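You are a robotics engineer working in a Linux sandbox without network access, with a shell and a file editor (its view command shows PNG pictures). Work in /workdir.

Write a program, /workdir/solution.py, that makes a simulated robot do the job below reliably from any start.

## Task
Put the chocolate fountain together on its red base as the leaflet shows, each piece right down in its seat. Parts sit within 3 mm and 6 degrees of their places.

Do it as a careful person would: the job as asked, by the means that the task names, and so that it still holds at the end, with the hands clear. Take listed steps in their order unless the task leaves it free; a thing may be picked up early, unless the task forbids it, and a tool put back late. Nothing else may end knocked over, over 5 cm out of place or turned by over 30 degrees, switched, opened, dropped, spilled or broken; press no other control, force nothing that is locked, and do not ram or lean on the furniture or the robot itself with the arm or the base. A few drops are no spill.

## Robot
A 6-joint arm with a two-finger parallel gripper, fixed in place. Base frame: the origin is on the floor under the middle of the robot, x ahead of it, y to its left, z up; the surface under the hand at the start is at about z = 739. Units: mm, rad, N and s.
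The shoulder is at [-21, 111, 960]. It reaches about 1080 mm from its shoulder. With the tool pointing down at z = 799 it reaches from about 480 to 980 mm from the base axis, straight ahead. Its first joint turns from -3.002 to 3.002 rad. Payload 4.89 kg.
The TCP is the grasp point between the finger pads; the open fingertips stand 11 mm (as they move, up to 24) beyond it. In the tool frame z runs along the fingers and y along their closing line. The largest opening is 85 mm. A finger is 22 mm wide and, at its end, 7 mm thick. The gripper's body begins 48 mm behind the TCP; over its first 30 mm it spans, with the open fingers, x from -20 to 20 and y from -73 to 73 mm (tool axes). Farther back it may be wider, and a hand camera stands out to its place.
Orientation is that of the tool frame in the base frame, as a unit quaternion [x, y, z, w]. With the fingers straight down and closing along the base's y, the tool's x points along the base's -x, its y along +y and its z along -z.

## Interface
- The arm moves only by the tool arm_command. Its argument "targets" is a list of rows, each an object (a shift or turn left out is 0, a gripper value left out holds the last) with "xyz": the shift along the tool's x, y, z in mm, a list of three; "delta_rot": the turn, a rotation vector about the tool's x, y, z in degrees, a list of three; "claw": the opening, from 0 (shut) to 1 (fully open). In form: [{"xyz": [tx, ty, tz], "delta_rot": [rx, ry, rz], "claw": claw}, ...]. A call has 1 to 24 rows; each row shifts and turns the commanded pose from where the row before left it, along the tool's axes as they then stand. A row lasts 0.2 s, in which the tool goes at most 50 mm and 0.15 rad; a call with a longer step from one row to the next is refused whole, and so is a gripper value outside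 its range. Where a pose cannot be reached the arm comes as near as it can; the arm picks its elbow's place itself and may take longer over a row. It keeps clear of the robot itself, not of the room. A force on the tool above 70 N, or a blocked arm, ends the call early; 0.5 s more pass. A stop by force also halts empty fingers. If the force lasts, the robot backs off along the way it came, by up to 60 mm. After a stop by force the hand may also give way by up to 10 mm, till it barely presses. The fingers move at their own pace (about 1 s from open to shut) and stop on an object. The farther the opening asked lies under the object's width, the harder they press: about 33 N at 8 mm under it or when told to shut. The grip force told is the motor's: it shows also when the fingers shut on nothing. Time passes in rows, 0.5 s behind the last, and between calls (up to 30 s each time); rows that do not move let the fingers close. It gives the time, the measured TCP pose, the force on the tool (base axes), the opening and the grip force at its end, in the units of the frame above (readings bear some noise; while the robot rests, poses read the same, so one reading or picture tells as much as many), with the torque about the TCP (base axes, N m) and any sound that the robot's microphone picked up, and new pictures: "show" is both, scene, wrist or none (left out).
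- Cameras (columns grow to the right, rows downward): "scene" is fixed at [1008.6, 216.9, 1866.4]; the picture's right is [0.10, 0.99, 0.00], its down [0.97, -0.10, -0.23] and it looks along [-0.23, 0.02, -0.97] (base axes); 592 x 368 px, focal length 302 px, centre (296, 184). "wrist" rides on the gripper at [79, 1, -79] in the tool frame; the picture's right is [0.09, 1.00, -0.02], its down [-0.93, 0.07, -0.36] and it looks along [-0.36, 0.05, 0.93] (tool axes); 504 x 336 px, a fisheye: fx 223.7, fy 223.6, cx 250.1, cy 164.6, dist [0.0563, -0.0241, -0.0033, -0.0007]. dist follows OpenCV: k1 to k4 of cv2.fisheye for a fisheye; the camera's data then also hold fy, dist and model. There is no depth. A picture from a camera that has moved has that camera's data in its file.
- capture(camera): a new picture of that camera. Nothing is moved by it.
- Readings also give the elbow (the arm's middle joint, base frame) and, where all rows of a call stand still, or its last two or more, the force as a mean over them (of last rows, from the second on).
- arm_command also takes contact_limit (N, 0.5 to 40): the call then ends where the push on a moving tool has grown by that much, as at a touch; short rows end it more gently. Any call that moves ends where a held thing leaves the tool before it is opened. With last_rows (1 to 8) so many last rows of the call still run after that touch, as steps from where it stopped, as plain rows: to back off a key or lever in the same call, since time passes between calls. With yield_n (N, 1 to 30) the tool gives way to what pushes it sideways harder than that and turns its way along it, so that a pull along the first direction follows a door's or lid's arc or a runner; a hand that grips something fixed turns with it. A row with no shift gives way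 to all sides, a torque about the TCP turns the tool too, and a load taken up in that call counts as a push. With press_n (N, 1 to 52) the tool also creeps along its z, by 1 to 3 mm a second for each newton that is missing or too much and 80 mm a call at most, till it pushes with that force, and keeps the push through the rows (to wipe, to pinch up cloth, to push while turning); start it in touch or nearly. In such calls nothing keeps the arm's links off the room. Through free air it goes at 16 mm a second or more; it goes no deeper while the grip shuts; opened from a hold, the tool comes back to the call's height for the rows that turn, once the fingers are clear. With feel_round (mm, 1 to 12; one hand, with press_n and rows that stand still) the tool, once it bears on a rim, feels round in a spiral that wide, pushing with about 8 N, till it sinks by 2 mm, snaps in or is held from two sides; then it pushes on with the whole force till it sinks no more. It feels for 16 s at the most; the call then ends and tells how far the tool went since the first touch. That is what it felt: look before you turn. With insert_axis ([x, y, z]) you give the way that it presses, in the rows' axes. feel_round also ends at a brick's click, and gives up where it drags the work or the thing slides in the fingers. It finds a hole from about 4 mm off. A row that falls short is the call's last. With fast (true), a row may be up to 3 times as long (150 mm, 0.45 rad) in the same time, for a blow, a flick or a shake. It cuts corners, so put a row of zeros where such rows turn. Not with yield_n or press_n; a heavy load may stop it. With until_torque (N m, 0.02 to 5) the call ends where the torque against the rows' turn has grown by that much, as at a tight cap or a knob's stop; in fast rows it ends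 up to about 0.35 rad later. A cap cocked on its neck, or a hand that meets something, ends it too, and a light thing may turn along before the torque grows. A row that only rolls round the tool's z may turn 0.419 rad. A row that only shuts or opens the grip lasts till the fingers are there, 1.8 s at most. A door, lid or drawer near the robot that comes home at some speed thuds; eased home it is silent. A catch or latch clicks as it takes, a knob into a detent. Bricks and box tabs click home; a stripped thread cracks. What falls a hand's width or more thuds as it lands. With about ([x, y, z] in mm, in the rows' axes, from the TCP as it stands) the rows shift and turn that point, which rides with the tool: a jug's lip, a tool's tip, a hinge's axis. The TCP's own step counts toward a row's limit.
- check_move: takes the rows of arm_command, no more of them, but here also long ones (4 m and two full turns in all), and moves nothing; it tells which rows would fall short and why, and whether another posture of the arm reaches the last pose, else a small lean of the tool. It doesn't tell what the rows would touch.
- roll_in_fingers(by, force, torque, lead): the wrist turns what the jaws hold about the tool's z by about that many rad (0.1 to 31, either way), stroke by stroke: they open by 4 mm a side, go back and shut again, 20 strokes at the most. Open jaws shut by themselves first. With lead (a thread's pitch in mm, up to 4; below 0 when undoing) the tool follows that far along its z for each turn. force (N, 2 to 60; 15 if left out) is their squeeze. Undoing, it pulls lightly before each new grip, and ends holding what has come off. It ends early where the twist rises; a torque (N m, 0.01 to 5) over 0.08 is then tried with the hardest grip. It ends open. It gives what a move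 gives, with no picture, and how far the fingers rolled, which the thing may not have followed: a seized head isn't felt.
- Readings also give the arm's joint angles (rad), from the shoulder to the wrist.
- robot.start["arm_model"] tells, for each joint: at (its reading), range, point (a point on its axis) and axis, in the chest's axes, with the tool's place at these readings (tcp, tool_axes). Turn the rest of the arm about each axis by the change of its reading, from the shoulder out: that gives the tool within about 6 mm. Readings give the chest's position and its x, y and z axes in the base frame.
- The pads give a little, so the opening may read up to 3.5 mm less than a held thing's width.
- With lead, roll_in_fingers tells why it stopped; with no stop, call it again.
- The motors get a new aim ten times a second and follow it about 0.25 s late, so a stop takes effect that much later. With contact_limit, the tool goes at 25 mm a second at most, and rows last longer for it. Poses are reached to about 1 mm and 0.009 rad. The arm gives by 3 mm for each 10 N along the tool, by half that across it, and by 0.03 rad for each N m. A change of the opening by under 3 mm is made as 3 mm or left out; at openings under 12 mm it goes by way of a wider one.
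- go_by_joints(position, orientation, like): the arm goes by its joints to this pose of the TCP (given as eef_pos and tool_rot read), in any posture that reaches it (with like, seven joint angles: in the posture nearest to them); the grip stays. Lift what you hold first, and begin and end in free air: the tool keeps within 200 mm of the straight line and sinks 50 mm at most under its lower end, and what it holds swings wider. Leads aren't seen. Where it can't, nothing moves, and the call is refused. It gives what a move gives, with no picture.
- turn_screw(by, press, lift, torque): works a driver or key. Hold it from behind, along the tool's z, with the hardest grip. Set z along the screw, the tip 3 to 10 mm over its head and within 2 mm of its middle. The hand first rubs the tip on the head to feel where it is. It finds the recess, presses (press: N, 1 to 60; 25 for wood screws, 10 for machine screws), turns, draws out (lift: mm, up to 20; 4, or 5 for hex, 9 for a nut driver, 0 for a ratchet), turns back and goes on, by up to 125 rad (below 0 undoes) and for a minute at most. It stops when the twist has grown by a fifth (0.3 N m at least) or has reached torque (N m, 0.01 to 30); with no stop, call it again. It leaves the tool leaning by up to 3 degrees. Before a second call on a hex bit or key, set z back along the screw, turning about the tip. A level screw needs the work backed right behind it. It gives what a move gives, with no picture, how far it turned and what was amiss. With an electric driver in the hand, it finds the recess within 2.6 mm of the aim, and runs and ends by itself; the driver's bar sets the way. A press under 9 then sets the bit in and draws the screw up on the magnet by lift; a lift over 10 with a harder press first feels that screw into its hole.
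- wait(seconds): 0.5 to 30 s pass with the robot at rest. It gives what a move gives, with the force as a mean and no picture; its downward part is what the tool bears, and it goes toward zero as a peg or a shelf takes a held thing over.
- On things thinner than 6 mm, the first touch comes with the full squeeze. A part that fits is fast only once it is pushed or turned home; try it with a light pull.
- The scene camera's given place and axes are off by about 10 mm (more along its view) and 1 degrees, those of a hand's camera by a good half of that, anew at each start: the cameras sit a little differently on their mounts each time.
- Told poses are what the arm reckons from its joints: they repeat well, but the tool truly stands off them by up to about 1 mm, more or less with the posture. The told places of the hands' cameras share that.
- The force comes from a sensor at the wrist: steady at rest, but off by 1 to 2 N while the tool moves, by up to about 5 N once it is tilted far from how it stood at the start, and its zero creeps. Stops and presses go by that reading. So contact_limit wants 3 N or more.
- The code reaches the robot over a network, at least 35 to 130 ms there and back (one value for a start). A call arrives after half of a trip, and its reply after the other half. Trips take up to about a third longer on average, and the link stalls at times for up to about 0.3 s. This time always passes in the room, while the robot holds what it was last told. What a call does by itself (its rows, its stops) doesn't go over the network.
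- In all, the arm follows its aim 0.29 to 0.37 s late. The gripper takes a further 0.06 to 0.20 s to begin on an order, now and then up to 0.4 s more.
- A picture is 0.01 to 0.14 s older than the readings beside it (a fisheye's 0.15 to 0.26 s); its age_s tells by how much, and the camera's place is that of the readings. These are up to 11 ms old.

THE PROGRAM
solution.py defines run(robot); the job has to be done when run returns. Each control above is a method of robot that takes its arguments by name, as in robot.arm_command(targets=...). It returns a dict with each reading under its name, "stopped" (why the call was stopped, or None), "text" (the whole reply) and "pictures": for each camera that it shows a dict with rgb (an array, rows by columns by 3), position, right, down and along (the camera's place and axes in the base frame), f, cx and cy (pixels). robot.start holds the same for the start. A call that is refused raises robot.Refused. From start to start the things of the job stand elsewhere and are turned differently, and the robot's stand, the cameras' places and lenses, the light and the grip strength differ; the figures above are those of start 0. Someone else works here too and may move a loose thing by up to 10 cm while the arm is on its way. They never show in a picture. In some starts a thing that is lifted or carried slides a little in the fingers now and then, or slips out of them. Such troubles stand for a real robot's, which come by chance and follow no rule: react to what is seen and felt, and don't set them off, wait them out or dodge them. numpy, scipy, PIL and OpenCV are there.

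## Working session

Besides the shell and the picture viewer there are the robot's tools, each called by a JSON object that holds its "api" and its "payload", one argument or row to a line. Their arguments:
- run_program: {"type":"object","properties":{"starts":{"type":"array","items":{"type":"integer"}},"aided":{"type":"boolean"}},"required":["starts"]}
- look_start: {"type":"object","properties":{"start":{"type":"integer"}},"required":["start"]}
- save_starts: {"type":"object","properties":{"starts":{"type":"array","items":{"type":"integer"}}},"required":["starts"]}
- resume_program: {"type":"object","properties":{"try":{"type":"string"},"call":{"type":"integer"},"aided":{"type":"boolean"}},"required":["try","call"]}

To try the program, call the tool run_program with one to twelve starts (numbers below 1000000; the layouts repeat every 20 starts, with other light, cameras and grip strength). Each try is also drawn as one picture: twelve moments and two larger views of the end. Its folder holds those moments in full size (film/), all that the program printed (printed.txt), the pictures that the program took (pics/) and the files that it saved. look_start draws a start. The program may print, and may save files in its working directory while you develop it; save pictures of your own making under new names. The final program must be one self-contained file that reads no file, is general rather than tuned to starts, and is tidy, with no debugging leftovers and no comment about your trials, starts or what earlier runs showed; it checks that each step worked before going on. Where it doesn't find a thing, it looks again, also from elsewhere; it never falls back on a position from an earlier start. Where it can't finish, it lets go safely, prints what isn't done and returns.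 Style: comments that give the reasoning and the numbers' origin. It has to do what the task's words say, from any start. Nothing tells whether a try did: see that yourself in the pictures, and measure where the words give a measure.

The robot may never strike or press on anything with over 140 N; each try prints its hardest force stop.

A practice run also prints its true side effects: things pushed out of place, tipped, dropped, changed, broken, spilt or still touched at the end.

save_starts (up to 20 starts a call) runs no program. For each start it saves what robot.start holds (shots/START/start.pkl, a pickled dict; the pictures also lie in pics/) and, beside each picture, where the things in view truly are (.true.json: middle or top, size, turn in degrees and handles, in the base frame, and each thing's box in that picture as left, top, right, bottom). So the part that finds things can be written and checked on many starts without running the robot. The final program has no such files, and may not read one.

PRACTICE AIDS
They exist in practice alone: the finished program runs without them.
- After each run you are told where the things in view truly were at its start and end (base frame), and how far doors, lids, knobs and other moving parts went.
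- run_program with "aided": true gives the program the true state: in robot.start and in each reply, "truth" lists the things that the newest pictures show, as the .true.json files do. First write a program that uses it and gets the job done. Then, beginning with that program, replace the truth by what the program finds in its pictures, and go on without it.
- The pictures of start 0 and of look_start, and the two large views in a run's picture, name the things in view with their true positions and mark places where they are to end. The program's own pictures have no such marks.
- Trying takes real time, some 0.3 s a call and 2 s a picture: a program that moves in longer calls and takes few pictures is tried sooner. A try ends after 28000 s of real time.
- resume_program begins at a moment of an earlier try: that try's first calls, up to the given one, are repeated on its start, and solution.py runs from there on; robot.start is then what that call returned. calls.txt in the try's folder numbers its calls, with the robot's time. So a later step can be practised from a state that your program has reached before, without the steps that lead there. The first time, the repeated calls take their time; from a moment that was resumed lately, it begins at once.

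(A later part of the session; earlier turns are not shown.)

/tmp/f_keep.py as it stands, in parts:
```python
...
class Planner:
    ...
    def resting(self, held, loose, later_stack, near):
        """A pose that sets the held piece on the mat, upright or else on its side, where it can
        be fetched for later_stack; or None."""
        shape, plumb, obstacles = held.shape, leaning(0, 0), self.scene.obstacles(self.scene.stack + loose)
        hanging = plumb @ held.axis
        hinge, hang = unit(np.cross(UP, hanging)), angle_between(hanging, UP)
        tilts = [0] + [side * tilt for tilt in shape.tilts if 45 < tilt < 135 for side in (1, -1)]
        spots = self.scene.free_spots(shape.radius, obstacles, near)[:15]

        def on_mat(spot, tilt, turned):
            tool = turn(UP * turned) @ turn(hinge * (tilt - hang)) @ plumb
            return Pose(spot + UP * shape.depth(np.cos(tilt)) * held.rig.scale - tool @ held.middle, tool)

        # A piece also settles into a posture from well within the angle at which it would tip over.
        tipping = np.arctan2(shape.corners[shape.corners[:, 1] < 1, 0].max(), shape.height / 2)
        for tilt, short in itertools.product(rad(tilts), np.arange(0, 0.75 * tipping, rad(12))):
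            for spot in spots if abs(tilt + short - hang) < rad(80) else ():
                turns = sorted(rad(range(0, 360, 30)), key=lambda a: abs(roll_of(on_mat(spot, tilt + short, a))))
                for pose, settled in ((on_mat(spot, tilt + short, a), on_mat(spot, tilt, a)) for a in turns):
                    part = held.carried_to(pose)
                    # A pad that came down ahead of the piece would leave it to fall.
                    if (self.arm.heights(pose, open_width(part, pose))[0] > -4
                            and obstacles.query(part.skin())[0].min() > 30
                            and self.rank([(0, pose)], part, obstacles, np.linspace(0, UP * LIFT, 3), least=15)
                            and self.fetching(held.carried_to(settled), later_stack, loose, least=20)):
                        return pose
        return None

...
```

```bash
cd /workdir && cp src/f_plan.py /tmp/f_keep.py && sed -i 's/if (self.arm.heights(pose, open_width(part, pose))\[0\] > -4$/if (abs(pose.tool[2, 1]) < 0.5 and self.arm.heights(pose, open_width(part, pose))[0] > -4/' src/f_plan.py && sed -n 190,202p src/f_plan.py; timeout 550 python3 dev/t_rand.py 1 open runs/037_start51193 runs/037_start48130 runs/037_start47104 > /tmp/r1.txt 2>&1 & cd /workdir; timeout 550 python3 dev/t_rand.py 2 wedged runs/037_start51193 runs/037_start52207 > /tmp/r2.txt 2>&1; wait; grep -h -E "tier|time" /tmp/r1.txt /tmp/r2.txt; python3 dev/slips.py runs/0{2[0-8],3[0-3],35,37}* 2>/dev/null | grep -E "large|medium|small" | sed -E 's/.*start[0-9]+ (\w+).*tilt ([0-9]+).*/\1 \2/' | awk '{print $1, ($2>45?$2:"up")}' | sort | uniq -c
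```

```text
        for tilt, short in itertools.product(rad(tilts), np.arange(0, 0.75 * tipping, rad(12))):
            for spot in spots if abs(tilt + short - hang) < rad(80) else ():
                turns = sorted(rad(range(0, 360, 30)), key=lambda a: abs(roll_of(on_mat(spot, tilt + short, a))))
                for pose, settled in ((on_mat(spot, tilt + short, a), on_mat(spot, tilt, a)) for a in turns):
                    part = held.carried_to(pose)
                    # A pad that came down ahead of the piece would leave it to fall.
                    if (abs(pose.tool[2, 1]) < 0.5 and self.arm.heights(pose, open_width(part, pose))[0] > -4
                            and obstacles.query(part.skin())[0].min() > 30
                            and self.rank([(0, pose)], part, obstacles, np.linspace(0, UP * LIFT, 3), least=15)
                            and self.fetching(held.carried_to(settled), later_stack, loose, least=20)):
                        return pose
        return None

open ('medium tier', 6, 131) {'NOREST': 2, 'shift24': 4, 'shift48': 6}
open ('small tier', 8, 118) {'shift118': 3, 'direct': 4, 'end118r30': 3, 'shift48': 1, 'shift24': 1}
time 1.2276026085019112 25.0487539768219
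wedged ('medium tier', 6, 131) {'NOGRIP': 1, 'shift48': 1, 'NOREST': 6}
wedged ('small tier', 8, 0) {'direct': 8}
wedged ('small tier', 8, 118) {'shift118': 3, 'end118r30': 3, 'shift24': 1, 'direct': 1}
time 1.6190727027979763 25.288569688796997
      3 large up
      3 medium up
      1 small up
```

```bash
cd /workdir && diff /tmp/f_keep.py src/f_plan.py; diff -r dev/src_v10 src; ls runs | tail -12; cat dev/build.sh; cat dev/sum.sh
```

```text
196c196
<                     if (self.arm.heights(pose, open_width(part, pose))[0] > -4
---
>                     if (abs(pose.tool[2, 1]) < 0.5 and self.arm.heights(pose, open_width(part, pose))[0] > -4
diff -r dev/src_v10/e_arm.py src/e_arm.py
121a122,126
>     def heights(self, pose, opening):
>         """How far each of the hand's boxes stays over the mat."""
>         rises = hand_boxes(opening, self.camera) * pose.tool[2]
>         return pose.tcp[2] + np.minimum(rises, rises * (1, -1, 1)).min(1).sum(1) - self.scene.foot[2]
> 
124c129
<         links, boxes = arm_points(pose), hand_boxes(opening, self.camera)
---
>         links = arm_points(pose)
126,127c131
<         lowest = pose.tcp[2] + (boxes[2:] * pose.tool[2])[..., ::2].min(1).sum(1).min()
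<         if links is None or (self.scene.stack and lowest < self.scene.foot[2] + 5):
---
>         if links is None or (self.scene.stack and self.heights(pose, opening)[2:].min() < 5):
134c138
<         for low, high in boxes:
---
>         for low, high in hand_boxes(opening, self.camera):
diff -r dev/src_v10/f_plan.py src/f_plan.py
195c195,197
<                     if (obstacles.query(part.skin())[0].min() > 30
---
>                     # A pad that came down ahead of the piece would leave it to fall.
>                     if (abs(pose.tool[2, 1]) < 0.5 and self.arm.heights(pose, open_width(part, pose))[0] > -4
>                             and obstacles.query(part.skin())[0].min() > 30
034_start46102
035_start42032
035_start45084
036_start42032
037_start47104
037_start48130
037_start49154
037_start50169
037_start51193
037_start52207
037_start53236
037_start54259
#!/bin/bash
# build.sh dev | final | FILE (dev plus that test harness)
cd /workdir
if [ "$1" = final ]; then cat src/*.py | grep -v '#DBG$' > solution.py; elif [ "$1" = dev ]; then cat src/*.py dev/debug.py > solution.py; else cat src/*.py dev/debug.py $1 > solution.py; fi
python3 -m py_compile solution.py && wc -l solution.py
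#!/bin/bash
# short digest of runs
for d in "$@"; do echo "== $d"; python3 - $d <<'P'
import sys,re
L=open(sys.argv[1]+'/log.txt').read().splitlines(); out=[]; cur=''
num=lambda s:[float(x) for x in re.findall(r'-?\d+\.?\d*',s)]
for l in L:
    n=l[1:l.index(']')]; t=l[l.index(']')+1:].strip()
    if t.startswith('pick'): cur=f"[{n}] {t[6:9]} gap{num(t)[-1]:.0f} lean{num(t)[-3]:.0f}"; push=0
    elif t.startswith('stage'):
        v=num(t)
        if v[-1]>4 and 'True' in t and not push: cur+=f' drag{v[-1]:.0f}'; push=1
        if 'False' in t: cur+=f' ({v[-4]:.1f},{v[-3]:.1f})@{v[-2]:.1f}'
    elif t.startswith('firm'): cur+=' '+t
    elif t.startswith('held'):
        v=num(t)
        if v[0]<0.5 or max(map(abs,v[1:4]))>1.8 or max(map(abs,v[4:7]))>2.5: cur+=f' [{n} held {v[0]} d{v[1]:.1f},{v[2]:.1f},{v[3]:.1f} r{v[5]:.0f}]'
    elif t.startswith('SEATED'): v=num(t); print(cur,f'=> {v[3]:.1f},{v[4]:.1f},{v[5]:.1f} tilt {v[6]:.1f}'); cur=''
    elif t.startswith('TROUBLE') or t.startswith('put down'): print(cur,f'[{n}]',t[:90]); cur=''
    elif t.startswith('track') and num(t)[-2]<0.35: print(f'[{n}]',t[:90])
print(cur)
P
done
```

```bash
cd /workdir && cp /tmp/f_keep.py src/f_plan.py && cp -r src dev/src_v11 && dev/build.sh final && awk 'length>120' solution.py | wc -l; grep -n -i "DBG\|debug\|pickle\|open(\|start [0-9]" solution.py; cat solution.py | sed -n 1,520p
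```

```text
1626 solution.py
0
"""Puts the chocolate fountain together on its red base, in the leaflet's order.

All pieces are solids of revolution, so their poses come from laying their outlines on the
edges in the hand camera's pictures.  The same fit calibrates that camera's mount and the
size of the set, which brings poses to under a millimetre; the sockets ask for that.

Each piece is checked on the way down to it, gripped across its hub with the hand leaning,
checked again in the fingers and over the fountain, and lowered until it is felt to bear on
its seat.  It counts once two pictures show it there with the fingers open.  Whatever goes
otherwise raises Trouble: the hand then gets itself empty and clear, looks over the table
anew, and takes the work up from what it finds.

Lengths are in mm, forces in N and angles in rad, unless degrees are named.
"""
import collections
import contextlib
import functools
import itertools

import cv2
import numpy as np
from scipy import ndimage
from scipy.spatial import cKDTree
from scipy.spatial.transform import Rotation

UP = np.array([0.0, 0.0, 1.0])
TABLE_Z = 739.0  # as the task gives it; only a first guess, the cameras find the true heights
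rad = np.radians


class Trouble(Exception):
    """A step did not go as planned."""


class Pose(collections.namedtuple("Pose", "tcp tool")):
    """The hand's grasp point and its axes (columns), in the base frame."""

    def shifted(self, by):
        return Pose(self.tcp + by, self.tool)


def first(pair):
    return pair[0]


def unit(v):
    v = np.asarray(v, float)
    return v / np.maximum(np.linalg.norm(v, axis=-1, keepdims=True), 1e-12)


def turn(rotvec):
    return Rotation.from_rotvec(rotvec).as_matrix()


def heading(azimuth):
    return np.array([np.cos(azimuth), np.sin(azimuth), 0.0])


def azimuth_of(v):
    return np.arctan2(v[1], v[0])


def level_length(v):
    return np.hypot(v[..., 0], v[..., 1])


def angle_between(a, b):
    return np.arctan2(np.linalg.norm(np.cross(a, b)), a @ b)


def swing(a, b):
    """The shortest turn that takes direction a to direction b."""
    return turn(unit(np.cross(a, b)) * angle_between(a, b))


def leaning(azimuth, lean):
    """Tool axes that point down and by lean towards azimuth, the camera trailing underneath."""
    return turn(UP * azimuth) @ turn((0, np.pi - lean, 0))


def grid_points(centre, reach, step, z):
    """A level grid round centre; reach is one length, or one for x and one for y."""
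    x, y = (middle + np.arange(-half, half + 0.1, step) for middle, half in zip(centre, np.resize(reach, 2)))
    return np.stack(np.meshgrid(x, y, [z], indexing="ij"), -1)[:, :, 0]


# ------------------------------------------------------------------------------ the pieces

class Shape:
    """A solid of revolution.

    The profile (radius, height) runs anticlockwise round the section; SHARP marks the
    corners that show as circles in a picture.  tilts are the angles (degrees) at which its
    axis can come to rest, and flight is a helix (radius, lowest and highest point, turns).
    """

    def __init__(self, colour, tilts, profile, flight=None):
        self.colour, self.tilts, self.flight = colour, tilts, flight
        self.corners = np.array([p[:2] for p in profile], float)
        self.sides = list(zip(self.corners, np.roll(self.corners, -1, axis=0)))
        self.radius, self.height = self.corners.max(axis=0)
        self.sharp = [SHARP in p[2:] for p in profile]
        skin = [self.curve(r, z, z, 1, 8.0)[0] for a, b in self.sides
                for r, z in np.linspace(a, b, int(np.linalg.norm(b - a) / 8) + 1, endpoint=False)]
        self.skin = np.vstack(skin + ([self.curve(*flight, 8.0)[0]] if flight else []))

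    @staticmethod
    def curve(r, z0, z1, turns, spacing):
        sweep = 2 * np.pi * turns
        t = np.linspace(0, 1, int(np.clip(abs(sweep) * r / spacing, 8, 120)), endpoint=False)
        cos, sin = np.cos(sweep * t), np.sin(sweep * t)
        return (np.column_stack([r * cos, r * sin, z0 + (z1 - z0) * t]),
                unit(np.column_stack([-r * sweep * sin, r * sweep * cos, z1 - z0 + 0 * t])))

    def outline(self, eye, spacing):
        """Points and tangents of the sharp edges, and of the silhouette as seen from eye."""
        lines = [self.curve(*self.flight, spacing)] if self.flight else []
        for i, ((r0, z0), (r1, z1)) in enumerate(self.sides):
            # A rounded corner shows where just one of its two faces is turned to the eye.
            ring, tangents = self.curve(r0, z0, z0, 1, spacing)
            outward = ring[:, :2] @ eye[:2] / max(r0, 1e-6) - r0
            before, after = (outward * dz > (eye[2] - z0) * dr
                             for dr, dz in ((r0, z0) - self.corners[i - 1], (r1 - r0, z1 - z0)))
            shown = (self.sharp[i] | (before != after)) & (r0 > 0)
            lines.append((ring[shown], tangents[shown]))
            if z1 - z0 < 1.5:
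                continue
            # A sight line grazes a cone where the cone's normal is square to it.
            cosine = (r0 + (eye[2] - z0) * (r1 - r0) / (z1 - z0)) / max(np.hypot(*eye[:2]), 1e-6)
            if abs(cosine) > 0.98:
                continue
            n = int(np.hypot(r1 - r0, z1 - z0) / spacing) + 1
            for side in (-1, 1):
                out = heading(np.arctan2(eye[1], eye[0]) + side * np.arccos(cosine))
                along = out * (r1 - r0) + UP * (z1 - z0)
                lines.append((out * r0 + UP * z0 + np.outer(np.arange(n) + 0.5, along / n),
                              np.tile(unit(along), (n, 1))))
        return map(np.vstack, zip(*lines))

    def hides(self, eye, points):
        """Which of the points lie behind this solid."""
        way, far = unit(eye - points), np.linalg.norm(eye - points, axis=1)[:, None]
        r0, z0 = self.corners.T
        dr, dz = (np.roll(self.corners, -1, axis=0) - self.corners).T
        dz = np.where(np.abs(dz) < 0.01, 0.01, dz)  # a flat ring is a very blunt cone
        # At distance t along a sight line each cone's radius is r + k t; the line meets the
        # cone where its own distance from the axis equals that.
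        r, k = r0 + (points[:, 2:] - z0) * dr / dz, way[:, 2:] * dr / dz
        a = (way[:, :2] ** 2).sum(1)[:, None] - k * k
        b = (way[:, :2] * points[:, :2]).sum(1)[:, None] - r * k
        c = (points[:, :2] ** 2).sum(1)[:, None] - r * r
        hidden = np.zeros(len(points), bool)
        with np.errstate(invalid="ignore", divide="ignore"):
            root = np.sqrt(b * b - a * c)
            for t in ((root - b) / a, (-root - b) / a):
                share = (points[:, 2:] + t * way[:, 2:] - z0) / dz
                hidden |= ((t > 0.7) & (t < far) & (share >= 0) & (share <= 1)).any(1)
        return hidden

    def depth(self, rise):
        """How far the lowest point lies under the middle, if the axis' z is rise."""
        r, z = self.corners.T
        return np.max(r * np.sqrt(max(1 - rise ** 2, 0)) - (z - self.height / 2) * rise)


def tier_profile(rim):
    dome = [(18.2 + (rim - 18.2) * share, z) for share, z in ((0.94, 5), (0.77, 11.5), (0.45, 17))]
    return [(10.2, 8, SHARP), (rim, 0, SHARP), *dome, (18.2, 19.9, SHARP), (18.2, 35.6, SHARP),
            (15.3, 35.6), (14.4, 34.5, SHARP), (14.4, 25.6), (10.2, 25.6, SHARP)]


# The sections were measured from calibrated close-ups of one set.  Other sets differ from it
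# by one common factor, which is fitted together with the camera's mount.  The small tilts are
# those of a piece that stands on the mat's edge.
SHARP, SPIGOT = "sharp", 9.0
SHAPES = {
    "base": Shape("red", (0,), [
        (0, 0), (69.8, 0.5, SHARP), (74.8, 5), (68, 48), (64.8, 53.5), (62.2, 56, SHARP),
        (12.9, 55.8, SHARP), (12.6, 65.4, SHARP), (3.6, 65.4), (3.6, 79), (2.6, 80.4, SHARP), (0, 80.4)]),
    "basin": Shape("grey", (0, 5), [
        (14.7, 0, SHARP), (66, 0), (70.7, 3.1, SHARP), (89.7, 37.6, SHARP), (84.8, 37.1, SHARP),
        (69.5, 5.5, SHARP), (19.1, 2.6, SHARP), (19.1, 26.1, SHARP), (15.3, 26.1), (14.4, 25, SHARP)]),
    "auger": Shape("grey", (0, 90), [
        (0, 0), (9, 0, SHARP), (9, 16.8, SHARP), (4.5, 16.8), (4.5, 164.3, SHARP), (0, 164.3)],
        flight=(9, 19, 157, 7.02)),
    "column piece": Shape("brown", (0, 10, 90, 180), [
        (10.2, 0, SHARP), (13.6, 0.2, SHARP), (13.8, 8.8), (18.0, 8.8, SHARP), (18.1, 40.9, SHARP),
        (15.3, 40.9), (14.4, 39.9, SHARP), (14.4, 31.2, SHARP), (10.2, 31.2, SHARP)]),
    "large tier": Shape("grey", (0, 10), tier_profile(60.3)),
    "medium tier": Shape("grey", (0, 10, 131), tier_profile(48.7)),
    "small tier": Shape("grey", (0, 10, 118), tier_profile(36.8)),
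    "crown": Shape("brown", (0, 10, 67, 180), [
        (10.2, 0, SHARP), (13.6, 0.1, SHARP), (13.7, 8.6), (17.9, 8.6, SHARP), (17.9, 19.9, SHARP),
        (25.2, 28.5, SHARP), (23.3, 29.5, SHARP), (16, 21.1), (10.2, 21.1, SHARP)]),
}

# The leaflet's steps, after the base as step 0: the piece, the step whose piece it goes into,
# and the height of its foot on that piece's profile when it is right down.
STEPS = [
    ("base", None, None),
    ("basin", 0, 56.3),
    ("auger", 1, 9.2),
    ("column piece", 1, 17.3),
    ("large tier", 3, 24.0),
    ("column piece", 4, 26.8),
    ("medium tier", 5, 24.0),
    ("column piece", 6, 26.8),
    ("small tier", 7, 24.0),
    ("crown", 8, 27.0),
]


class Rig:
    """What is calibrated once in a run: the error of the hand camera's told pose (a turn and
    a shift in its own axes) and the size of this set of pieces."""

    def __init__(self):
        self.reset()

    def reset(self):
        self.mount, self.scale = np.zeros(6), 1.0


class Part:
    """A piece at a pose: its middle, and its axes with z from foot to top."""

    def __init__(self, kind, rig, middle, axes=np.eye(3)):
        self.kind, self.shape, self.rig = kind, SHAPES[kind], rig
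        self.middle, self.axes = np.array(middle, float), axes
        self.views = []  # the pictures that have shown it at this pose

    def posed(self, middle, axes):
        return Part(self.kind, self.rig, middle, axes)

    def in_hand(self, pose):
        """The same part, given in the tool frame of a hand at pose."""
        return self.posed((self.middle - pose.tcp) @ pose.tool, pose.tool.T @ self.axes)

    def carried_to(self, pose):
        """The reverse of in_hand."""
        return self.posed(pose.tcp + pose.tool @ self.middle, pose.tool @ self.axes)

    def flipped(self):
        """The part end for end: turned about its middle, and about that of its length without the spigot."""
        return [self.posed(self.middle + self.axis * shift, self.axes * (1, -1, -1)) for shift in (0, SPIGOT)]

    def lookalikes(self):
        """The part, and the auger also where it looks much the same: lower by whole turns of its flight."""
        if not self.shape.flight:
            return [self]
        _, low, high, turns = self.shape.flight
        pitch = (self.at(high) - self.at(low)) / turns
        return [self.posed(self.middle - count * pitch, self.axes) for count in range(4)]

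    @property
    def axis(self):
        return self.axes[:, 2]

    @property
    def tilt(self):
        return angle_between(self.axis, UP)

    def to_world(self, points):
        return self.middle + self.rig.scale * (points - UP * self.shape.height / 2) @ self.axes.T

    def to_own(self, points):
        return (points - self.middle) @ self.axes / self.rig.scale + UP * self.shape.height / 2

    def at(self, height):
        """The point of the axis at this height of the profile."""
        return self.to_world(UP * height)

    def skin(self):
        return self.to_world(self.shape.skin)


def overlap(a, b):
    """Whether two parts claim the same matter; ones that merely touch share a sixth of it at most."""
    small, large = sorted((a.skin(), b.skin()), key=len)
    return np.mean(cKDTree(large).query(small)[0] < 6) > 0.3


def seat_on(stack):
    """The next piece, as it is to sit on this stack."""
    kind, carrier, height = STEPS[len(stack)]
    rig = stack[0].rig
    return Part(kind, rig, stack[carrier].at(height) + UP * rig.scale * SHAPES[kind].height / 2)


def headroom(stack):
    """How far above its seat the next piece's foot passes the top of all that stands."""
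    return max(part.at(part.shape.height)[2] for part in stack) - seat_on(stack).at(0)[2]


# ---------------------------------------------------------------------------------- seeing

# The support (see below) that a new find needs, that a known piece needs to count as unmoved,
# and under which even a half-hidden piece is surely gone.
FOUND, STILL_THERE, GONE = 0.45, 0.35, 0.15


def finger_reach(opening):
    """How far the fingertips stand beyond the TCP: they swing forward as they close."""
    return np.interp(opening, (0, 36, 60, 85), (24, 23, 19.5, 11))


def chroma(rgb):
    """Log ratios of red and of blue to green, which shadows leave alone, and the brightness."""
    smooth = cv2.GaussianBlur(rgb.astype(np.float32), (0, 0), 0.8)
    red, green, blue = np.moveaxis(np.log(smooth + 8), -1, 0)  # + 8 calms the noise in the dark
    return np.dstack([red - green, blue - green, smooth.mean(-1)])


def lookup(image, pixels):
    x, y = np.moveaxis(np.rint(pixels).astype(int), -1, 0)
    return image[np.clip(y, 0, image.shape[0] - 1), np.clip(x, 0, image.shape[1] - 1)]


class View:
    """A picture of the hand camera, with the hand's state and the parts that may hide others."""

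    def __init__(self, picture, pose, opening, rig, parts=()):
        self.data, self.pose, self.opening, self.rig, self.parts = picture, pose, opening, rig, parts
        self.rgb = picture["rgb"].astype(np.float32)
        u, _, v = np.linalg.svd(np.column_stack([picture[k] for k in ("right", "down", "along")]))
        self.told_axes = u @ v
        # Edge directions as doubled angles: an outline that lies on edges scores 1, one on
        # plain or cluttered ground 0.  Slopes under 5 grey levels a pixel count as grain, in
        # the shade those under 2.
        smooth = cv2.GaussianBlur(self.rgb, (0, 0), 0.8)
        (dy, dx), grain = np.gradient(smooth, axis=(0, 1)), np.clip(1 + smooth.mean(-1) / 20, 2, 5)
        self.edges = ((dx + 1j * dy) ** 2).sum(-1) / ((dx * dx + dy * dy).sum(-1) + grain ** 2)

    @property
    def eye(self):
        return self.data["position"] + self.told_axes @ self.rig.mount[3:]

    @property
    def axes(self):
        return self.told_axes @ turn(self.rig.mount[:3])

    def project(self, points):
        d = self.data
        v = (points - self.eye) @ self.axes
        r = np.maximum(np.hypot(v[..., 0], v[..., 1]), 1e-9)
        t = np.minimum(np.arctan2(r, v[..., 2]), 1.4)  # beyond this the lens formula folds back
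        k = t * np.polyval([*d["dist"][::-1], 1], t * t) / r
        return np.stack([d["cx"] + d["f"] * k * v[..., 0], d["cy"] + d["fy"] * k * v[..., 1]], -1)

    def is_lit(self, x, y):
        """Which pixels lie well inside the picture and the fisheye's circle."""
        height, width = self.rgb.shape[:2]
        return ((x > 4) & (x < width - 5) & (y > 4) & (y < height - 5)
                & (np.hypot(x - self.data["cx"], y - self.data["cy"]) < 0.47 * width))

    def shows(self, points):
        """Which points lie in the picture and not behind a finger."""
        seen = self.is_lit(*np.moveaxis(self.project(points), -1, 0))
        eye, way = (self.eye - self.pose.tcp) @ self.pose.tool, (points - self.eye) @ self.pose.tool
        half, tip = self.opening / 2, finger_reach(self.opening)
        pad = ((-13, half - 1.5, tip - 42), (13, half + 15, tip + 2))
        links = ((-22, np.clip(half - 6, 6, 14), -80), (22, 75, tip - 35))
        for box, side in itertools.product((pad, links), (-1, 1)):
            t = (np.multiply(box, (1, side, 1)) - eye) / (way[..., None, :] + 1e-12)
            enter, leave = t.min(-2).max(-1), t.max(-2).min(-1)
            seen &= ~((enter < leave) & (enter < 1) & (leave > 0))
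        return seen

    def outline(self, part):
        """The part's visible edge points 2.5 px apart, their pixels and their normals."""
        eye = part.to_own(self.eye)
        spacing = 2.5 * np.linalg.norm(self.eye - part.middle) / self.data["f"]
        own, tangents = part.shape.outline(eye, spacing)
        points = part.to_world(own)
        keep = ~part.shape.hides(eye, own) & self.shows(points)
        sight = unit(part.middle - self.eye)
        for other in self.parts:
            reach = sum(np.hypot(p.shape.radius, p.shape.height / 2) for p in (part, other))
            itself = other.kind == part.kind and np.linalg.norm(other.middle - part.middle) < 30
            if not itself and np.linalg.norm(np.cross(other.middle - self.eye, sight)) < reach:
                keep &= ~other.shape.hides(other.to_own(self.eye), other.to_own(points))
        points = points[keep]
        pixels = self.project(points)
        along = unit(self.project(points + 0.1 * tangents[keep] @ part.axes.T) - pixels)
        normals = along[:, ::-1] * (1, -1)
        # Edges under 2 px apart blur into one, and the outer one has the more contrast.
        outward = normals * np.sign(((pixels - self.project(part.middle)) * normals).sum(1))[:, None]
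        pairs = cKDTree(pixels).query_pairs(2.2, output_type="ndarray")
        i, j = np.vstack([pairs, pairs[:, ::-1]]).T
        inner = i[((pixels[j] - pixels[i]) * outward[i]).sum(1) > 0.1]
        return [np.delete(values, inner, axis=0) for values in (points, pixels, normals)]

    def agreement(self, pixels, normals):
        """How well the picture's edges run along an outline, point by point (-1 to 1)."""
        return (lookup(self.edges, pixels) * (normals @ (1, -1j)) ** 2).real

    def best_shift(self, pixels, normals, reach):
        """The shift within reach (px) that lays a whole outline best on the edges."""
        shifts = grid_points((0, 0), reach, 1, 0)[..., :2].reshape(-1, 2)
        return shifts[self.agreement(pixels + shifts[:, None], normals).sum(1).argmax()]

    def edge_offsets(self, pixels, normals, reach):
        """How far along each normal the best colour edge lies, and how clear it is (0 to 1)."""
        steps = np.arange(-reach - 1.5, reach + 1.6, 0.5)
        line = pixels[:, None] + steps[:, None] * normals[:, None]
        aside = (normals[:, ::-1] * (1, -1))[:, None]
        colours = sum(cv2.remap(self.rgb, (line + k * aside).astype(np.float32), None, cv2.INTER_LINEAR,
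                                borderMode=cv2.BORDER_REPLICATE) for k in (-1, 0, 1)) / 3
        colours = ndimage.gaussian_filter1d(colours, 1.0, axis=1, mode="nearest")
        slope = np.linalg.norm(colours[:, 2:] - colours[:, :-2], axis=2)
        before, here, after = slope[:, :-2], slope[:, 1:-1], slope[:, 2:]
        peak = (here > before) & (here >= after)
        at = steps[2:-2] + 0.25 * (after - before) / np.maximum(2 * here - before - after, 1e-6)
        clear = peak * here ** 2 / (here ** 2 + 8.0 ** 2)
        best = np.arange(len(line)), np.argmax(clear * np.exp(-(steps[2:-2] / reach) ** 2), axis=1)
        return np.where(peak, at, 0)[best], clear[best]

    def colours(self):
        """Masks of the colours that matter, for pictures from well above the table.

        Light and colour cast vary, so colours are judged against the black gripper, which is
        the darkest thing in the picture's lower half, and against the table's wood.  The masks
        are loose: they only propose places for the edges to confirm.
        """
        y, x = np.indices(self.rgb.shape[:2])
        lower = cv2.blur(self.rgb, (5, 5))[self.is_lit(x, y) & (y > self.data["cy"])]
        black = lower[lower.sum(1) <= np.percentile(lower.sum(1), 20)].mean(0) + 1
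        tint = chroma(self.rgb * black.mean() / black)
        red, blue, light = np.moveaxis(tint, -1, 0)
        ground = grid_points(self.eye[:2], 400, 10, TABLE_Z).reshape(-1, 3)
        ground = lookup(tint, self.project(ground[self.shows(ground) & (level_length(ground) > 450)]))
        warm = ground[(ground[:, 0] - ground[:, 1] > 0.12) & (ground[:, 0] < 0.45)]
        wood = np.median(warm, axis=0) if len(warm) > 20 else (0.15, -0.3, 170)
        # In red against green the mat reads about -0.4, grey 0, brown 0.2 and the base 0.8.
        teal = (red < -0.16) & (light < 1.1 * wood[2])  # paper lacks red too, where warm light clips it
        bare = (np.hypot(red - wood[0], (blue - wood[1]) / 1.5) < 0.1) & (light > 0.65 * wood[2])
        grey = ~teal & ~bare & (red < 0.16) & (blue > -0.22) & (light > 0.2 * wood[2])
        # The auger is under 25 px wide, and has more blue in it than wood, mat or steel.
        ridge = ndimage.white_tophat(cv2.blur(self.rgb[..., 2], (3, 3)), 25) > 0.15 * wood[2]
        return {"teal": teal, "grey": grey, "white": grey & ridge & (light > 0.7 * wood[2]),
                "red": (red > 0.45) & (light > 0.25 * wood[2]),
                "brown": (light < 0.5 * wood[2]) & (red > -0.08) & (red - blue > 0.6 * light / wood[2] - 0.17)}

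    def has(self, colour, points):
        return lookup(self.colours[colour], self.project(points))


def colour_share(views, colour, points, screens=()):
    """For each point, the share of the views showing it in which it has that colour; screens
    are parts that may hide it."""
    hits, looks = 0, 0
    for view in views:
        seen = view.shows(points)
        for part in screens:
            near = seen & (level_length(points - part.middle) < 3 * part.shape.radius)
            seen[near] = ~part.shape.hides(part.to_own(view.eye), part.to_own(points[near]))
        hits, looks = hits + (seen & view.has(colour, points)), looks + seen
    return hits / np.maximum(looks, 2)  # one view alone says nothing of depth


def support(part, views):
    """How well the pictures bear out a pose: near 0 for a wrong one, 0.5 and up for a right one."""
    votes = np.concatenate([view.agreement(*view.outline(part)[1:]) for view in views])
    # A handful of points proves nothing, hence the 10.  The auger's flight hides part of
    # the outline that its section predicts.
    return votes.sum() / (len(votes) + 10) * (1.1 if part.shape.flight else 1)


def fit(parts, views, reaches=(4, 3, 2, 2, 1.5, 1.5), slack=5.0, sway=0.2, roam=0, calibrate=False):
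    """Moves the parts, and with calibrate the rig too, till their outlines lie on the edges.

    This is Gauss-Newton with edges sought within reaches (px) of each outline, which as a whole
    may be off by roam (px); slack (mm) and sway (rad) say how far the given poses are trusted.
    """
    rig = views[0].rig
    # The task gives the mount's error as some 0.6 degrees and 6 mm; sizes vary by some percent.
    spread = np.r_[np.repeat((0.015, 6, 0.05), (3, 3, 1)) * (1 if calibrate else 1e-6),
                   np.tile(np.r_[slack * np.ones(3), sway, sway, 0.5], len(parts))]
    moved = np.r_[rig.mount, rig.scale - 1.02, np.zeros(6 * len(parts))] * calibrate
    for reach in reaches:
        matrix, pull = np.diag(spread ** -2.0), -moved / spread ** 2
        for view, (i, part) in itertools.product(views, enumerate(parts)):
            points, pixels, normals = view.outline(part)
            if len(points) < 8:
                continue
            shift = view.best_shift(pixels, normals, roam)
            offsets, clear = view.edge_offsets(pixels + shift, normals, reach)
            weights = 2 * clear / (1 + (3 * offsets / reach) ** 2)  # a clear edge is good to 0.7 px
            slope = np.column_stack([((view.project(points + 0.01 * d) - pixels) * normals).sum(1) / 0.01
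                                     for d in np.eye(3)])
            arms = points - part.middle
            jacobian = np.column_stack([np.cross(slope, points - view.eye) @ view.axes, -slope @ view.told_axes,
                                        (slope * arms).sum(1) / rig.scale, slope, np.cross(arms, slope) @ part.axes])
            index = np.r_[:7, 7 + 6 * i:13 + 6 * i]
            matrix[np.ix_(index, index)] += jacobian.T @ (jacobian * weights[:, None])
            pull[index] += jacobian.T @ (weights * (offsets + normals @ shift))
        step = spread * np.linalg.solve(matrix * np.outer(spread, spread), pull * spread)
        moved += step
        if calibrate:
            rig.mount, rig.scale = rig.mount + step[:6], rig.scale + step[6]
        for part, change in zip(parts, step[7:].reshape(-1, 6)):
            part.middle, part.axes = part.middle + change[:3], part.axes @ turn(change[3:])


def slide(part, views, across, up):
    """The best shift of a part within across and up (mm), as (support, shifted part)."""
    pixel = min(np.linalg.norm(view.eye - part.middle) / view.data["f"] for view in views)
    xy, z = (np.linspace(-r, r, 2 * int(r / pixel / 1.3) + 1) * (r > 1.3 * pixel) for r in (across, up))
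    shifts = np.stack(np.meshgrid(xy, xy, z), -1).reshape(-1, 3)
    votes, count = -1e-3 * np.linalg.norm(shifts, axis=1), 10  # of shifts that look alike, the least
    for view in views:
        _, pixels, normals = view.outline(part)
        thin = len(pixels) // 150 + 1
        # Over a short way the outline only shifts in the picture, and many shifts look alike.
        moves = np.rint(view.project(part.middle + shifts) - view.project(part.middle)) @ (1, 1j)
        moves, which = np.unique(moves, return_inverse=True)
        moved = pixels[::thin] + np.column_stack([moves.real, moves.imag])[:, None]
        votes += thin * view.agreement(moved, normals[::thin]).sum(1)[which]
        count += len(pixels)
```

```bash
cd /workdir && diff /tmp/f_keep.py src/f_plan.py && cat src/*.py | grep -v '#DBG$' | diff - solution.py && echo same && wc -l solution.py && md5sum solution.py
```

```text
same
1626 solution.py
6b7b2f2b0dcabbe590bd168215fe4698  solution.py
```

{"api": "run_program", "payload": {
  "starts": [56000,57021,58042,59063,60085,61106,62128,63151]
}}

```text
start 56000: the program ran to its end; ended at 669 s after 446 calls; force stops 0; side effects: none; picture: runs/038_start56000/film.png
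truly, at the start (base frame, mm): fountain motor base middle [770.0, 209.0, 790.0], turned -177.0 degrees; fountain basin middle [682.0, -114.0, 769.0], turned 31.0 degrees; fountain auger middle [601.0, 177.0, 833.0], turned 19.0 degrees; column piece middle [734.0, 62.0, 771.0], turned 12.0 degrees; large fountain tier middle [602.0, 426.0, 768.0], turned -30.0 degrees; column piece middle [822.0, 545.0, 771.0], turned 36.0 degrees; medium fountain tier middle [917.0, 377.0, 757.0], turned -24.0 degrees; column piece middle [811.0, -167.0, 771.0], turned -106.0 degrees; small fountain tier middle [620.0, 240.0, 768.0], turned 123.0 degrees; fountain crown middle [823.0, 8.0, 765.0], turned -6.0 degrees; teal t-shirt middle [446.0, -43.0, 772.0], its own corners (two of the hem, then the upper outer ends) [[420.0, -33.0, 773.0], [442.0, -78.0, 740.0], [471.0, 18.0, 740.0], [496.0, -155.0, 740.0]], the middle of its top edge [495.0, -65.0, 741.0], 18% lying open; teal parts board middle [710.0, 153.0, 752.0], turned 90.0 degrees
truly, at the end (base frame, mm): fountain motor base middle [770.0, 209.0, 790.0], turned -177.0 degrees; fountain basin middle [771.0, 209.0, 825.0], turned 102.0 degrees; large fountain tier middle [771.0, 210.0, 865.0], turned -125.0 degrees; medium fountain tier middle [770.0, 209.0, 916.0], turned 28.0 degrees; column piece middle [770.0, 209.0, 945.0], turned -33.0 degrees; small fountain tier middle [771.0, 209.0, 967.0], turned 116.0 degrees; fountain crown middle [770.0, 210.0, 991.0], turned -31.0 degrees; teal parts board middle [710.0, 153.0, 752.0], turned 90.0 degrees; chocolate fountain leaflet middle [446.0, 471.0, 872.0], turned 89.0 degrees; teal t-shirt middle [446.0, -43.0, 772.0], its own corners (two of the hem, then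 the upper outer ends) [[420.0, -33.0, 773.0], [442.0, -78.0, 740.0], [471.0, 18.0, 740.0], [496.0, -155.0, 740.0]], the middle of its top edge [495.0, -65.0, 741.0], 18% lying open
The fountain is put together; each piece was felt and seen to sit in its seat.

start 57021: the program ran to its end; ended at 699 s after 455 calls; force stops 0; side effects: none; picture: runs/038_start57021/film.png
truly, at the start (base frame, mm): fountain motor base middle [754.0, 208.0, 796.0], turned -164.0 degrees; fountain basin middle [666.0, -197.0, 774.0], turned 28.0 degrees; fountain auger middle [581.0, 118.0, 839.0], turned 78.0 degrees; column piece middle [729.0, 26.0, 776.0], turned -145.0 degrees; large fountain tier middle [603.0, 415.0, 773.0], turned 118.0 degrees; column piece middle [870.0, 479.0, 764.0], turned -118.0 degrees; medium fountain tier middle [831.0, 328.0, 773.0], turned 63.0 degrees; column piece middle [794.0, -85.0, 776.0], turned 136.0 degrees; small fountain tier middle [588.0, -22.0, 773.0], turned -28.0 degrees; fountain crown middle [806.0, -253.0, 770.0], turned -116.0 degrees; teal t-shirt middle [424.0, -100.0, 776.0], its own corners (two of the hem, then the upper outer ends) [[398.0, -89.0, 776.0], [419.0, -134.0, 744.0], [449.0, -39.0, 744.0], [472.0, -212.0, 744.0]], the middle of its top edge [472.0, -122.0, 744.0], 18% lying open
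truly, at the end (base frame, mm): fountain motor base middle [754.0, 208.0, 796.0], turned -164.0 degrees; fountain basin middle [754.0, 207.0, 832.0], turned 77.0 degrees; large fountain tier middle [754.0, 207.0, 874.0], turned 36.0 degrees; medium fountain tier middle [754.0, 207.0, 926.0], turned 146.0 degrees; column piece middle [754.0, 207.0, 956.0], turned -141.0 degrees; small fountain tier middle [754.0, 207.0, 979.0], turned 80.0 degrees; fountain crown middle [754.0, 207.0, 1004.0], turned -66.0 degrees; teal parts board middle [696.0, 107.0, 756.0], turned 89.0 degrees; chocolate fountain leaflet middle [427.0, 468.0, 875.0], turned 86.0 degrees
truly, parts that move: heated airer key slides from 0 (shut) to 2 (open) mm: -0 at the start, -0 to -0 on the way, -0 at the end
The fountain is put together; each piece was felt and seen to sit in its seat.

start 58042: the program ran to its end; ended at 856 s after 579 calls; force stops 0; side effects: none; picture: runs/038_start58042/film.png
truly, at the start (base frame, mm): fountain motor base middle [804.0, 48.0, 800.0], turned 67.0 degrees; fountain basin middle [689.0, -329.0, 778.0], turned 180.0 degrees; fountain auger middle [645.0, 78.0, 842.0], turned -12.0 degrees; column piece middle [758.0, -143.0, 780.0], turned -178.0 degrees; large fountain tier middle [719.0, 218.0, 777.0], turned 36.0 degrees; column piece middle [960.0, 440.0, 769.0], turned -128.0 degrees; medium fountain tier middle [886.0, 276.0, 777.0], turned 22.0 degrees; column piece middle [879.0, -256.0, 769.0], turned -119.0 degrees; small fountain tier middle [618.0, -194.0, 777.0], turned -145.0 degrees; fountain crown middle [881.0, -167.0, 763.0], turned -102.0 degrees; chocolate fountain leaflet middle [545.0, 403.0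, 881.0], turned 75.0 degrees
truly, at the end (base frame, mm): fountain motor base middle [804.0, 48.0, 800.0], turned 67.0 degrees; fountain basin middle [803.0, 47.0, 835.0], turned -133.0 degrees; large fountain tier middle [803.0, 47.0, 876.0], turned 122.0 degrees; medium fountain tier middle [803.0, 48.0, 927.0], turned 40.0 degrees; column piece middle [803.0, 48.0, 956.0], turned -173.0 degrees; small fountain tier middle [803.0, 48.0, 978.0], turned 0.0 degrees; fountain crown middle [803.0, 48.0, 1002.0], turned -169.0 degrees; teal parts board middle [748.0, 41.0, 761.0], turned 79.0 degrees; chocolate fountain leaflet middle [545.0, 403.0, 881.0], turned 75.0 degrees; teal t-shirt middle [444.0, -115.0, 781.0], its own corners (two of the hem, then the upper outer ends) [[420.0, -100.0, 782.0], [433.0, -148.0, 749.0], [480.0, -59.0, 749.0], [471.0, -234.0, 749.0]], the middle of its top edge [488.0, -145.0, 750.0], 18% lying open
Trouble: the large tier does not lie as it was seen before.
Trouble: the small tier slipped out of the fingers.
Trouble: the crown slipped out of the fingers.
The fountain is put together; each piece was felt and seen to sit in its seat.

start 59063: the program ran to its end; ended at 1171 s after 749 calls; force stops 0; side effects: none; picture: runs/038_start59063/film.png
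truly, at the start (base frame, mm): fountain motor base middle [806.0, -108.0, 798.0], turned -109.0 degrees; fountain basin middle [631.0, -406.0, 776.0], turned 36.0 degrees; fountain auger middle [652.0, -92.0, 840.0], turned -14.0 degrees; column piece middle [770.0, -224.0, 778.0], turned -91.0 degrees; large fountain tier middle [759.0, 227.0, 775.0], turned 164.0 degrees; column piece middle [917.0, 199.0, 778.0], turned -137.0 degrees; medium fountain tier middle [930.0, 55.0, 773.0], turned -15.0 degrees; column piece middle [880.0, -352.0, 767.0], turned -166.0 degrees; small fountain tier middle [620.0, -239.0, 775.0], turned 122.0 degrees; fountain crown middle [783.0, -575.0, 761.0], turned -31.0 degrees; chocolate fountain leaflet middle [537.0, 174.0, 879.0], turned 76.0 degrees; heated airer key middle [504.0, 715.0, 846.0], slid to -0.0 (shut 0.0, open 2.0)
truly, at the end (base frame, mm): fountain motor base middle [807.0, -108.0, 798.0], turned -109.0 degrees; fountain basin middle [807.0, -108.0, 832.0], turned 89.0 degrees; large fountain tier middle [807.0, -107.0, 872.0], turned 78.0 degrees; medium fountain tier middle [806.0, -108.0, 923.0], turned 2.0 degrees; column piece middle [806.0, -108.0, 952.0], turned -165.0 degrees; small fountain tier middle [806.0, -108.0, 974.0], turned -57.0 degrees; fountain crown middle [805.0, -108.0, 998.0], turned -180.0 degrees; teal parts board middle [745.0, -125.0, 759.0], turned 78.0 degrees; chocolate fountain leaflet middle [537.0, 174.0, 879.0], turned 76.0 degrees; teal t-shirt middle [440.0, -287.0, 780.0], its own corners (two of the hem, then the upper outer ends) [[416.0, -271.0, 780.0], [428.0, -320.0, 748.0], [477.0, -233.0, 748.0], [464.0, -407.0, 748.0]], the middle of its top edge [483.0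, -319.0, 748.0], 18% lying open
truly, parts that move: heated airer key slides from 0 (shut) to 2 (open) mm: -0 at the start, -0 to -0 on the way, -0 at the end
Trouble: the column piece does not lie as it was seen before.
Trouble: the column piece is not right down in its seat.
Trouble: the crown slipped out of the fingers.
Trouble: the crown slipped out of the fingers.
Trouble: the crown does not lie as it was seen before.
The fountain is put together; each piece was felt and seen to sit in its seat.

start 60085: the program ran to its end; ended at 728 s after 456 calls; force stops 0; side effects: none; picture: runs/038_start60085/film.png
truly, at the start (base frame, mm): fountain motor base middle [751.0, -104.0, 795.0], turned 88.0 degrees; fountain basin middle [649.0, -426.0, 773.0], turned 39.0 degrees; fountain auger middle [622.0, -56.0, 838.0], turned 131.0 degrees; column piece middle [766.0, -231.0, 775.0], turned 36.0 degrees; large fountain tier middle [743.0, 235.0, 772.0], turned -108.0 degrees; column piece middle [853.0, 269.0, 775.0], turned -144.0 degrees; medium fountain tier middle [952.0, 53.0, 761.0], turned -150.0 degrees; column piece middle [869.0, -287.0, 764.0], turned 142.0 degrees; small fountain tier middle [654.0, -227.0, 772.0], turned 30.0 degrees; fountain crown middle [883.0, -395.0, 758.0], turned -123.0 degrees; teal t-shirt middle [432.0, -240.0, 776.0], its own corners (two of the hem, then the upper outer ends) [[409.0, -224.0, 776.0], [420.0, -273.0, 744.0], [470.0, -186.0, 744.0], [457.0, -360.0, 744.0]], the middle of its top edge [475.0, -272.0, 744.0], 18% lying open; chocolate fountain leaflet middle [535.0, 227.0, 876.0], turned 79.0 degrees; teal parts board middle [728.0, -95.0, 756.0], turned 77.0 degrees
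truly, at the end (base frame, mm): fountain motor base middle [751.0, -104.0, 795.0], turned 88.0 degrees; fountain basin middle [751.0, -104.0, 830.0], turned 102.0 degrees; large fountain tier middle [751.0, -104.0, 871.0], turned 165.0 degrees; medium fountain tier middle [751.0, -104.0, 923.0], turned -102.0 degrees; column piece middle [751.0, -104.0, 952.0], turned 125.0 degrees; small fountain tier middle [750.0, -104.0, 975.0], turned -43.0 degrees; fountain crown middle [750.0, -104.0, 998.0], turned -106.0 degrees; teal parts board middle [728.0, -95.0, 756.0], turned 77.0 degrees; chocolate fountain leaflet middle [535.0, 227.0, 876.0], turned 79.0 degrees; teal t-shirt middle [432.0, -240.0, 776.0], its own corners (two of the hem, then the upper outer ends) [[409.0, -224.0, 776.0], [420.0, -273.0, 744.0], [470.0, -186.0, 744.0], [457.0, -360.0, 744.0]], the middle of its top edge [475.0, -272.0, 744.0], 18% lying open
The fountain is put together; each piece was felt and seen to sit in its seat.

start 61106: the program ran to its end; ended at 670 s after 450 calls; force stops 0; side effects: none; picture: runs/038_start61106/film.png
truly, at the start (base frame, mm): fountain motor base middle [820.0, 104.0, 785.0], turned -16.0 degrees; fountain basin middle [670.0, -253.0, 764.0], turned -93.0 degrees; fountain auger middle [619.0, 25.0, 827.0], turned 80.0 degrees; column piece middle [763.0, -113.0, 765.0], turned -59.0 degrees; large fountain tier middle [665.0, 307.0, 763.0], turned 78.0 degrees; column piece middle [880.0, 411.0, 765.0], turned -115.0 degrees; medium fountain tier middle [872.0, 287.0, 763.0], turned 78.0 degrees; column piece middle [916.0, -223.0, 754.0], turned -58.0 degrees; small fountain tier middle [623.0, -99.0, 763.0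], turned 145.0 degrees; fountain crown middle [866.0, -130.0, 749.0], turned -19.0 degrees; chocolate fountain leaflet middle [476.0, 384.0, 866.0], turned 90.0 degrees; teal parts board middle [731.0, 31.0, 746.0], turned 86.0 degrees
truly, at the end (base frame, mm): fountain motor base middle [820.0, 104.0, 785.0], turned -16.0 degrees; fountain basin middle [820.0, 103.0, 820.0], turned -108.0 degrees; large fountain tier middle [820.0, 103.0, 860.0], turned -2.0 degrees; medium fountain tier middle [820.0, 103.0, 910.0], turned 111.0 degrees; column piece middle [820.0, 103.0, 939.0], turned -81.0 degrees; small fountain tier middle [820.0, 104.0, 961.0], turned -124.0 degrees; fountain crown middle [820.0, 103.0, 985.0], turned 27.0 degrees; teal parts board middle [731.0, 31.0, 746.0], turned 86.0 degrees; chocolate fountain leaflet middle [476.0, 384.0, 866.0], turned 90.0 degrees
The fountain is put together; each piece was felt and seen to sit in its seat.

start 62128: the program ran to its end; ended at 1901 s after 1120 calls; force stops 0; side effects: cf column1 on the floor; picture: runs/038_start62128/film.png
truly, at the start (base frame, mm): fountain motor base middle [716.0, 134.0, 786.0], turned -150.0 degrees; fountain basin middle [616.0, -223.0, 764.0], turned 134.0 degrees; fountain auger middle [574.0, 61.0, 831.0], turned -154.0 degrees; column piece middle [691.0, -43.0, 766.0], turned -40.0 degrees; large fountain tier middle [612.0, 438.0, 763.0], turned -41.0 degrees; column piece middle [898.0, 480.0, 751.0], turned -91.0 degrees; medium fountain tier middle [758.0, 356.0, 763.0], turned -169.0 degrees; column piece middle [840.0, -174.0, 754.0], turned 81.0 degrees; small fountain tier middle [588.0, -59.0, 763.0], turned 3.0 degrees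; fountain crown middle [775.0, -71.0, 760.0], turned 75.0 degrees; chocolate fountain leaflet middle [402.0, 396.0, 865.0], turned 84.0 degrees; teal parts board middle [662.0, 73.0, 745.0], turned 88.0 degrees
truly, at the end (base frame, mm): fountain motor base middle [715.0, 133.0, 786.0], turned -150.0 degrees; fountain basin middle [715.0, 133.0, 823.0], turned -179.0 degrees; fountain auger middle [715.0, 133.0, 900.0], turned -129.0 degrees; large fountain tier middle [715.0, 133.0, 866.0], turned -118.0 degrees; medium fountain tier middle [715.0, 133.0, 920.0], turned -155.0 degrees; small fountain tier middle [588.0, -59.0, 763.0], turned 3.0 degrees; fountain crown middle [775.0, -71.0, 760.0], turned 75.0 degrees; teal t-shirt middle [387.0, -129.0, 763.0], its own corners (two of the hem, then the upper outer ends) [[362.0, -118.0, 765.0], [381.0, -163.0, 733.0], [414.0, -68.0, 733.0], [433.0, -242.0, 733.0]], the middle of its top edge [435.0, -152.0, 733.0], 18% lying open
Trouble: the column piece does not lie as it was seen before.
Trouble: the column piece slipped out of the fingers.
Trouble: the column piece does not lie as it was seen before.
Trouble: the column piece slipped out of the fingers.
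Trouble: the column piece is not to be seen.
Trouble: the column piece is not to be seen.
Trouble: the column piece does not lie as it was seen before.
Trouble: the column piece is not to be seen.
Trouble: the column piece does not lie as it was seen before.
Trouble: the column piece is not to be seen.
Trouble: the column piece does not lie as it was seen before.
Trouble: the column piece is not to be seen.
Trouble: the column piece does not lie as it was seen before.
Not done: putting on the column piece, putting on the small tier, putting on the crown, the last check.

start 63151: the program ran to its end; ended at 773 s after 521 calls; force stops 0; side effects: none; picture: runs/038_start63151/film.png
truly, at the start (base frame, mm): fountain motor base middle [869.0, -63.0, 792.0], turned 86.0 degrees; fountain basin middle [700.0, -365.0, 770.0], turned -163.0 degrees; fountain auger middle [679.0, -65.0, 835.0], turned -19.0 degrees; column piece middle [848.0, -235.0, 772.0], turned -114.0 degrees; large fountain tier middle [776.0, 176.0, 769.0], turned 116.0 degrees; column piece middle [1020.0, 311.0, 760.0], turned -11.0 degrees; medium fountain tier middle [971.0, 129.0, 769.0], turned -102.0 degrees; column piece middle [882.0, -287.0, 772.0], turned -146.0 degrees; small fountain tier middle [691.0, -183.0, 769.0], turned -159.0 degrees; fountain crown middle [922.0, -402.0, 754.0], turned 132.0 degrees; chocolate fountain leaflet middle [579.0, 232.0, 872.0], turned 77.0 degrees; teal parts board middle [804.0, -79.0, 752.0], turned 81.0 degrees; teal t-shirt middle [484.0, -258.0, 772.0], its own corners (two of the hem, then the upper outer ends) [[460.0, -243.0, 773.0], [474.0, -291.0, 740.0], [520.0, -203.0, 740.0], [513.0, -377.0, 740.0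]], the middle of its top edge [528.0, -289.0, 741.0], 18% lying open
truly, at the end (base frame, mm): fountain motor base middle [869.0, -63.0, 792.0], turned 86.0 degrees; fountain basin middle [869.0, -64.0, 827.0], turned -91.0 degrees; large fountain tier middle [869.0, -63.0, 869.0], turned 39.0 degrees; medium fountain tier middle [869.0, -64.0, 921.0], turned -99.0 degrees; column piece middle [869.0, -64.0, 950.0], turned -175.0 degrees; small fountain tier middle [869.0, -64.0, 973.0], turned 93.0 degrees; fountain crown middle [869.0, -64.0, 997.0], turned 153.0 degrees; teal parts board middle [804.0, -79.0, 752.0], turned 81.0 degrees; chocolate fountain leaflet middle [579.0, 232.0, 872.0], turned 77.0 degrees
Trouble: the column piece does not lie as it was seen before.
The fountain is put together; each piece was felt and seen to sit in its seat.
```

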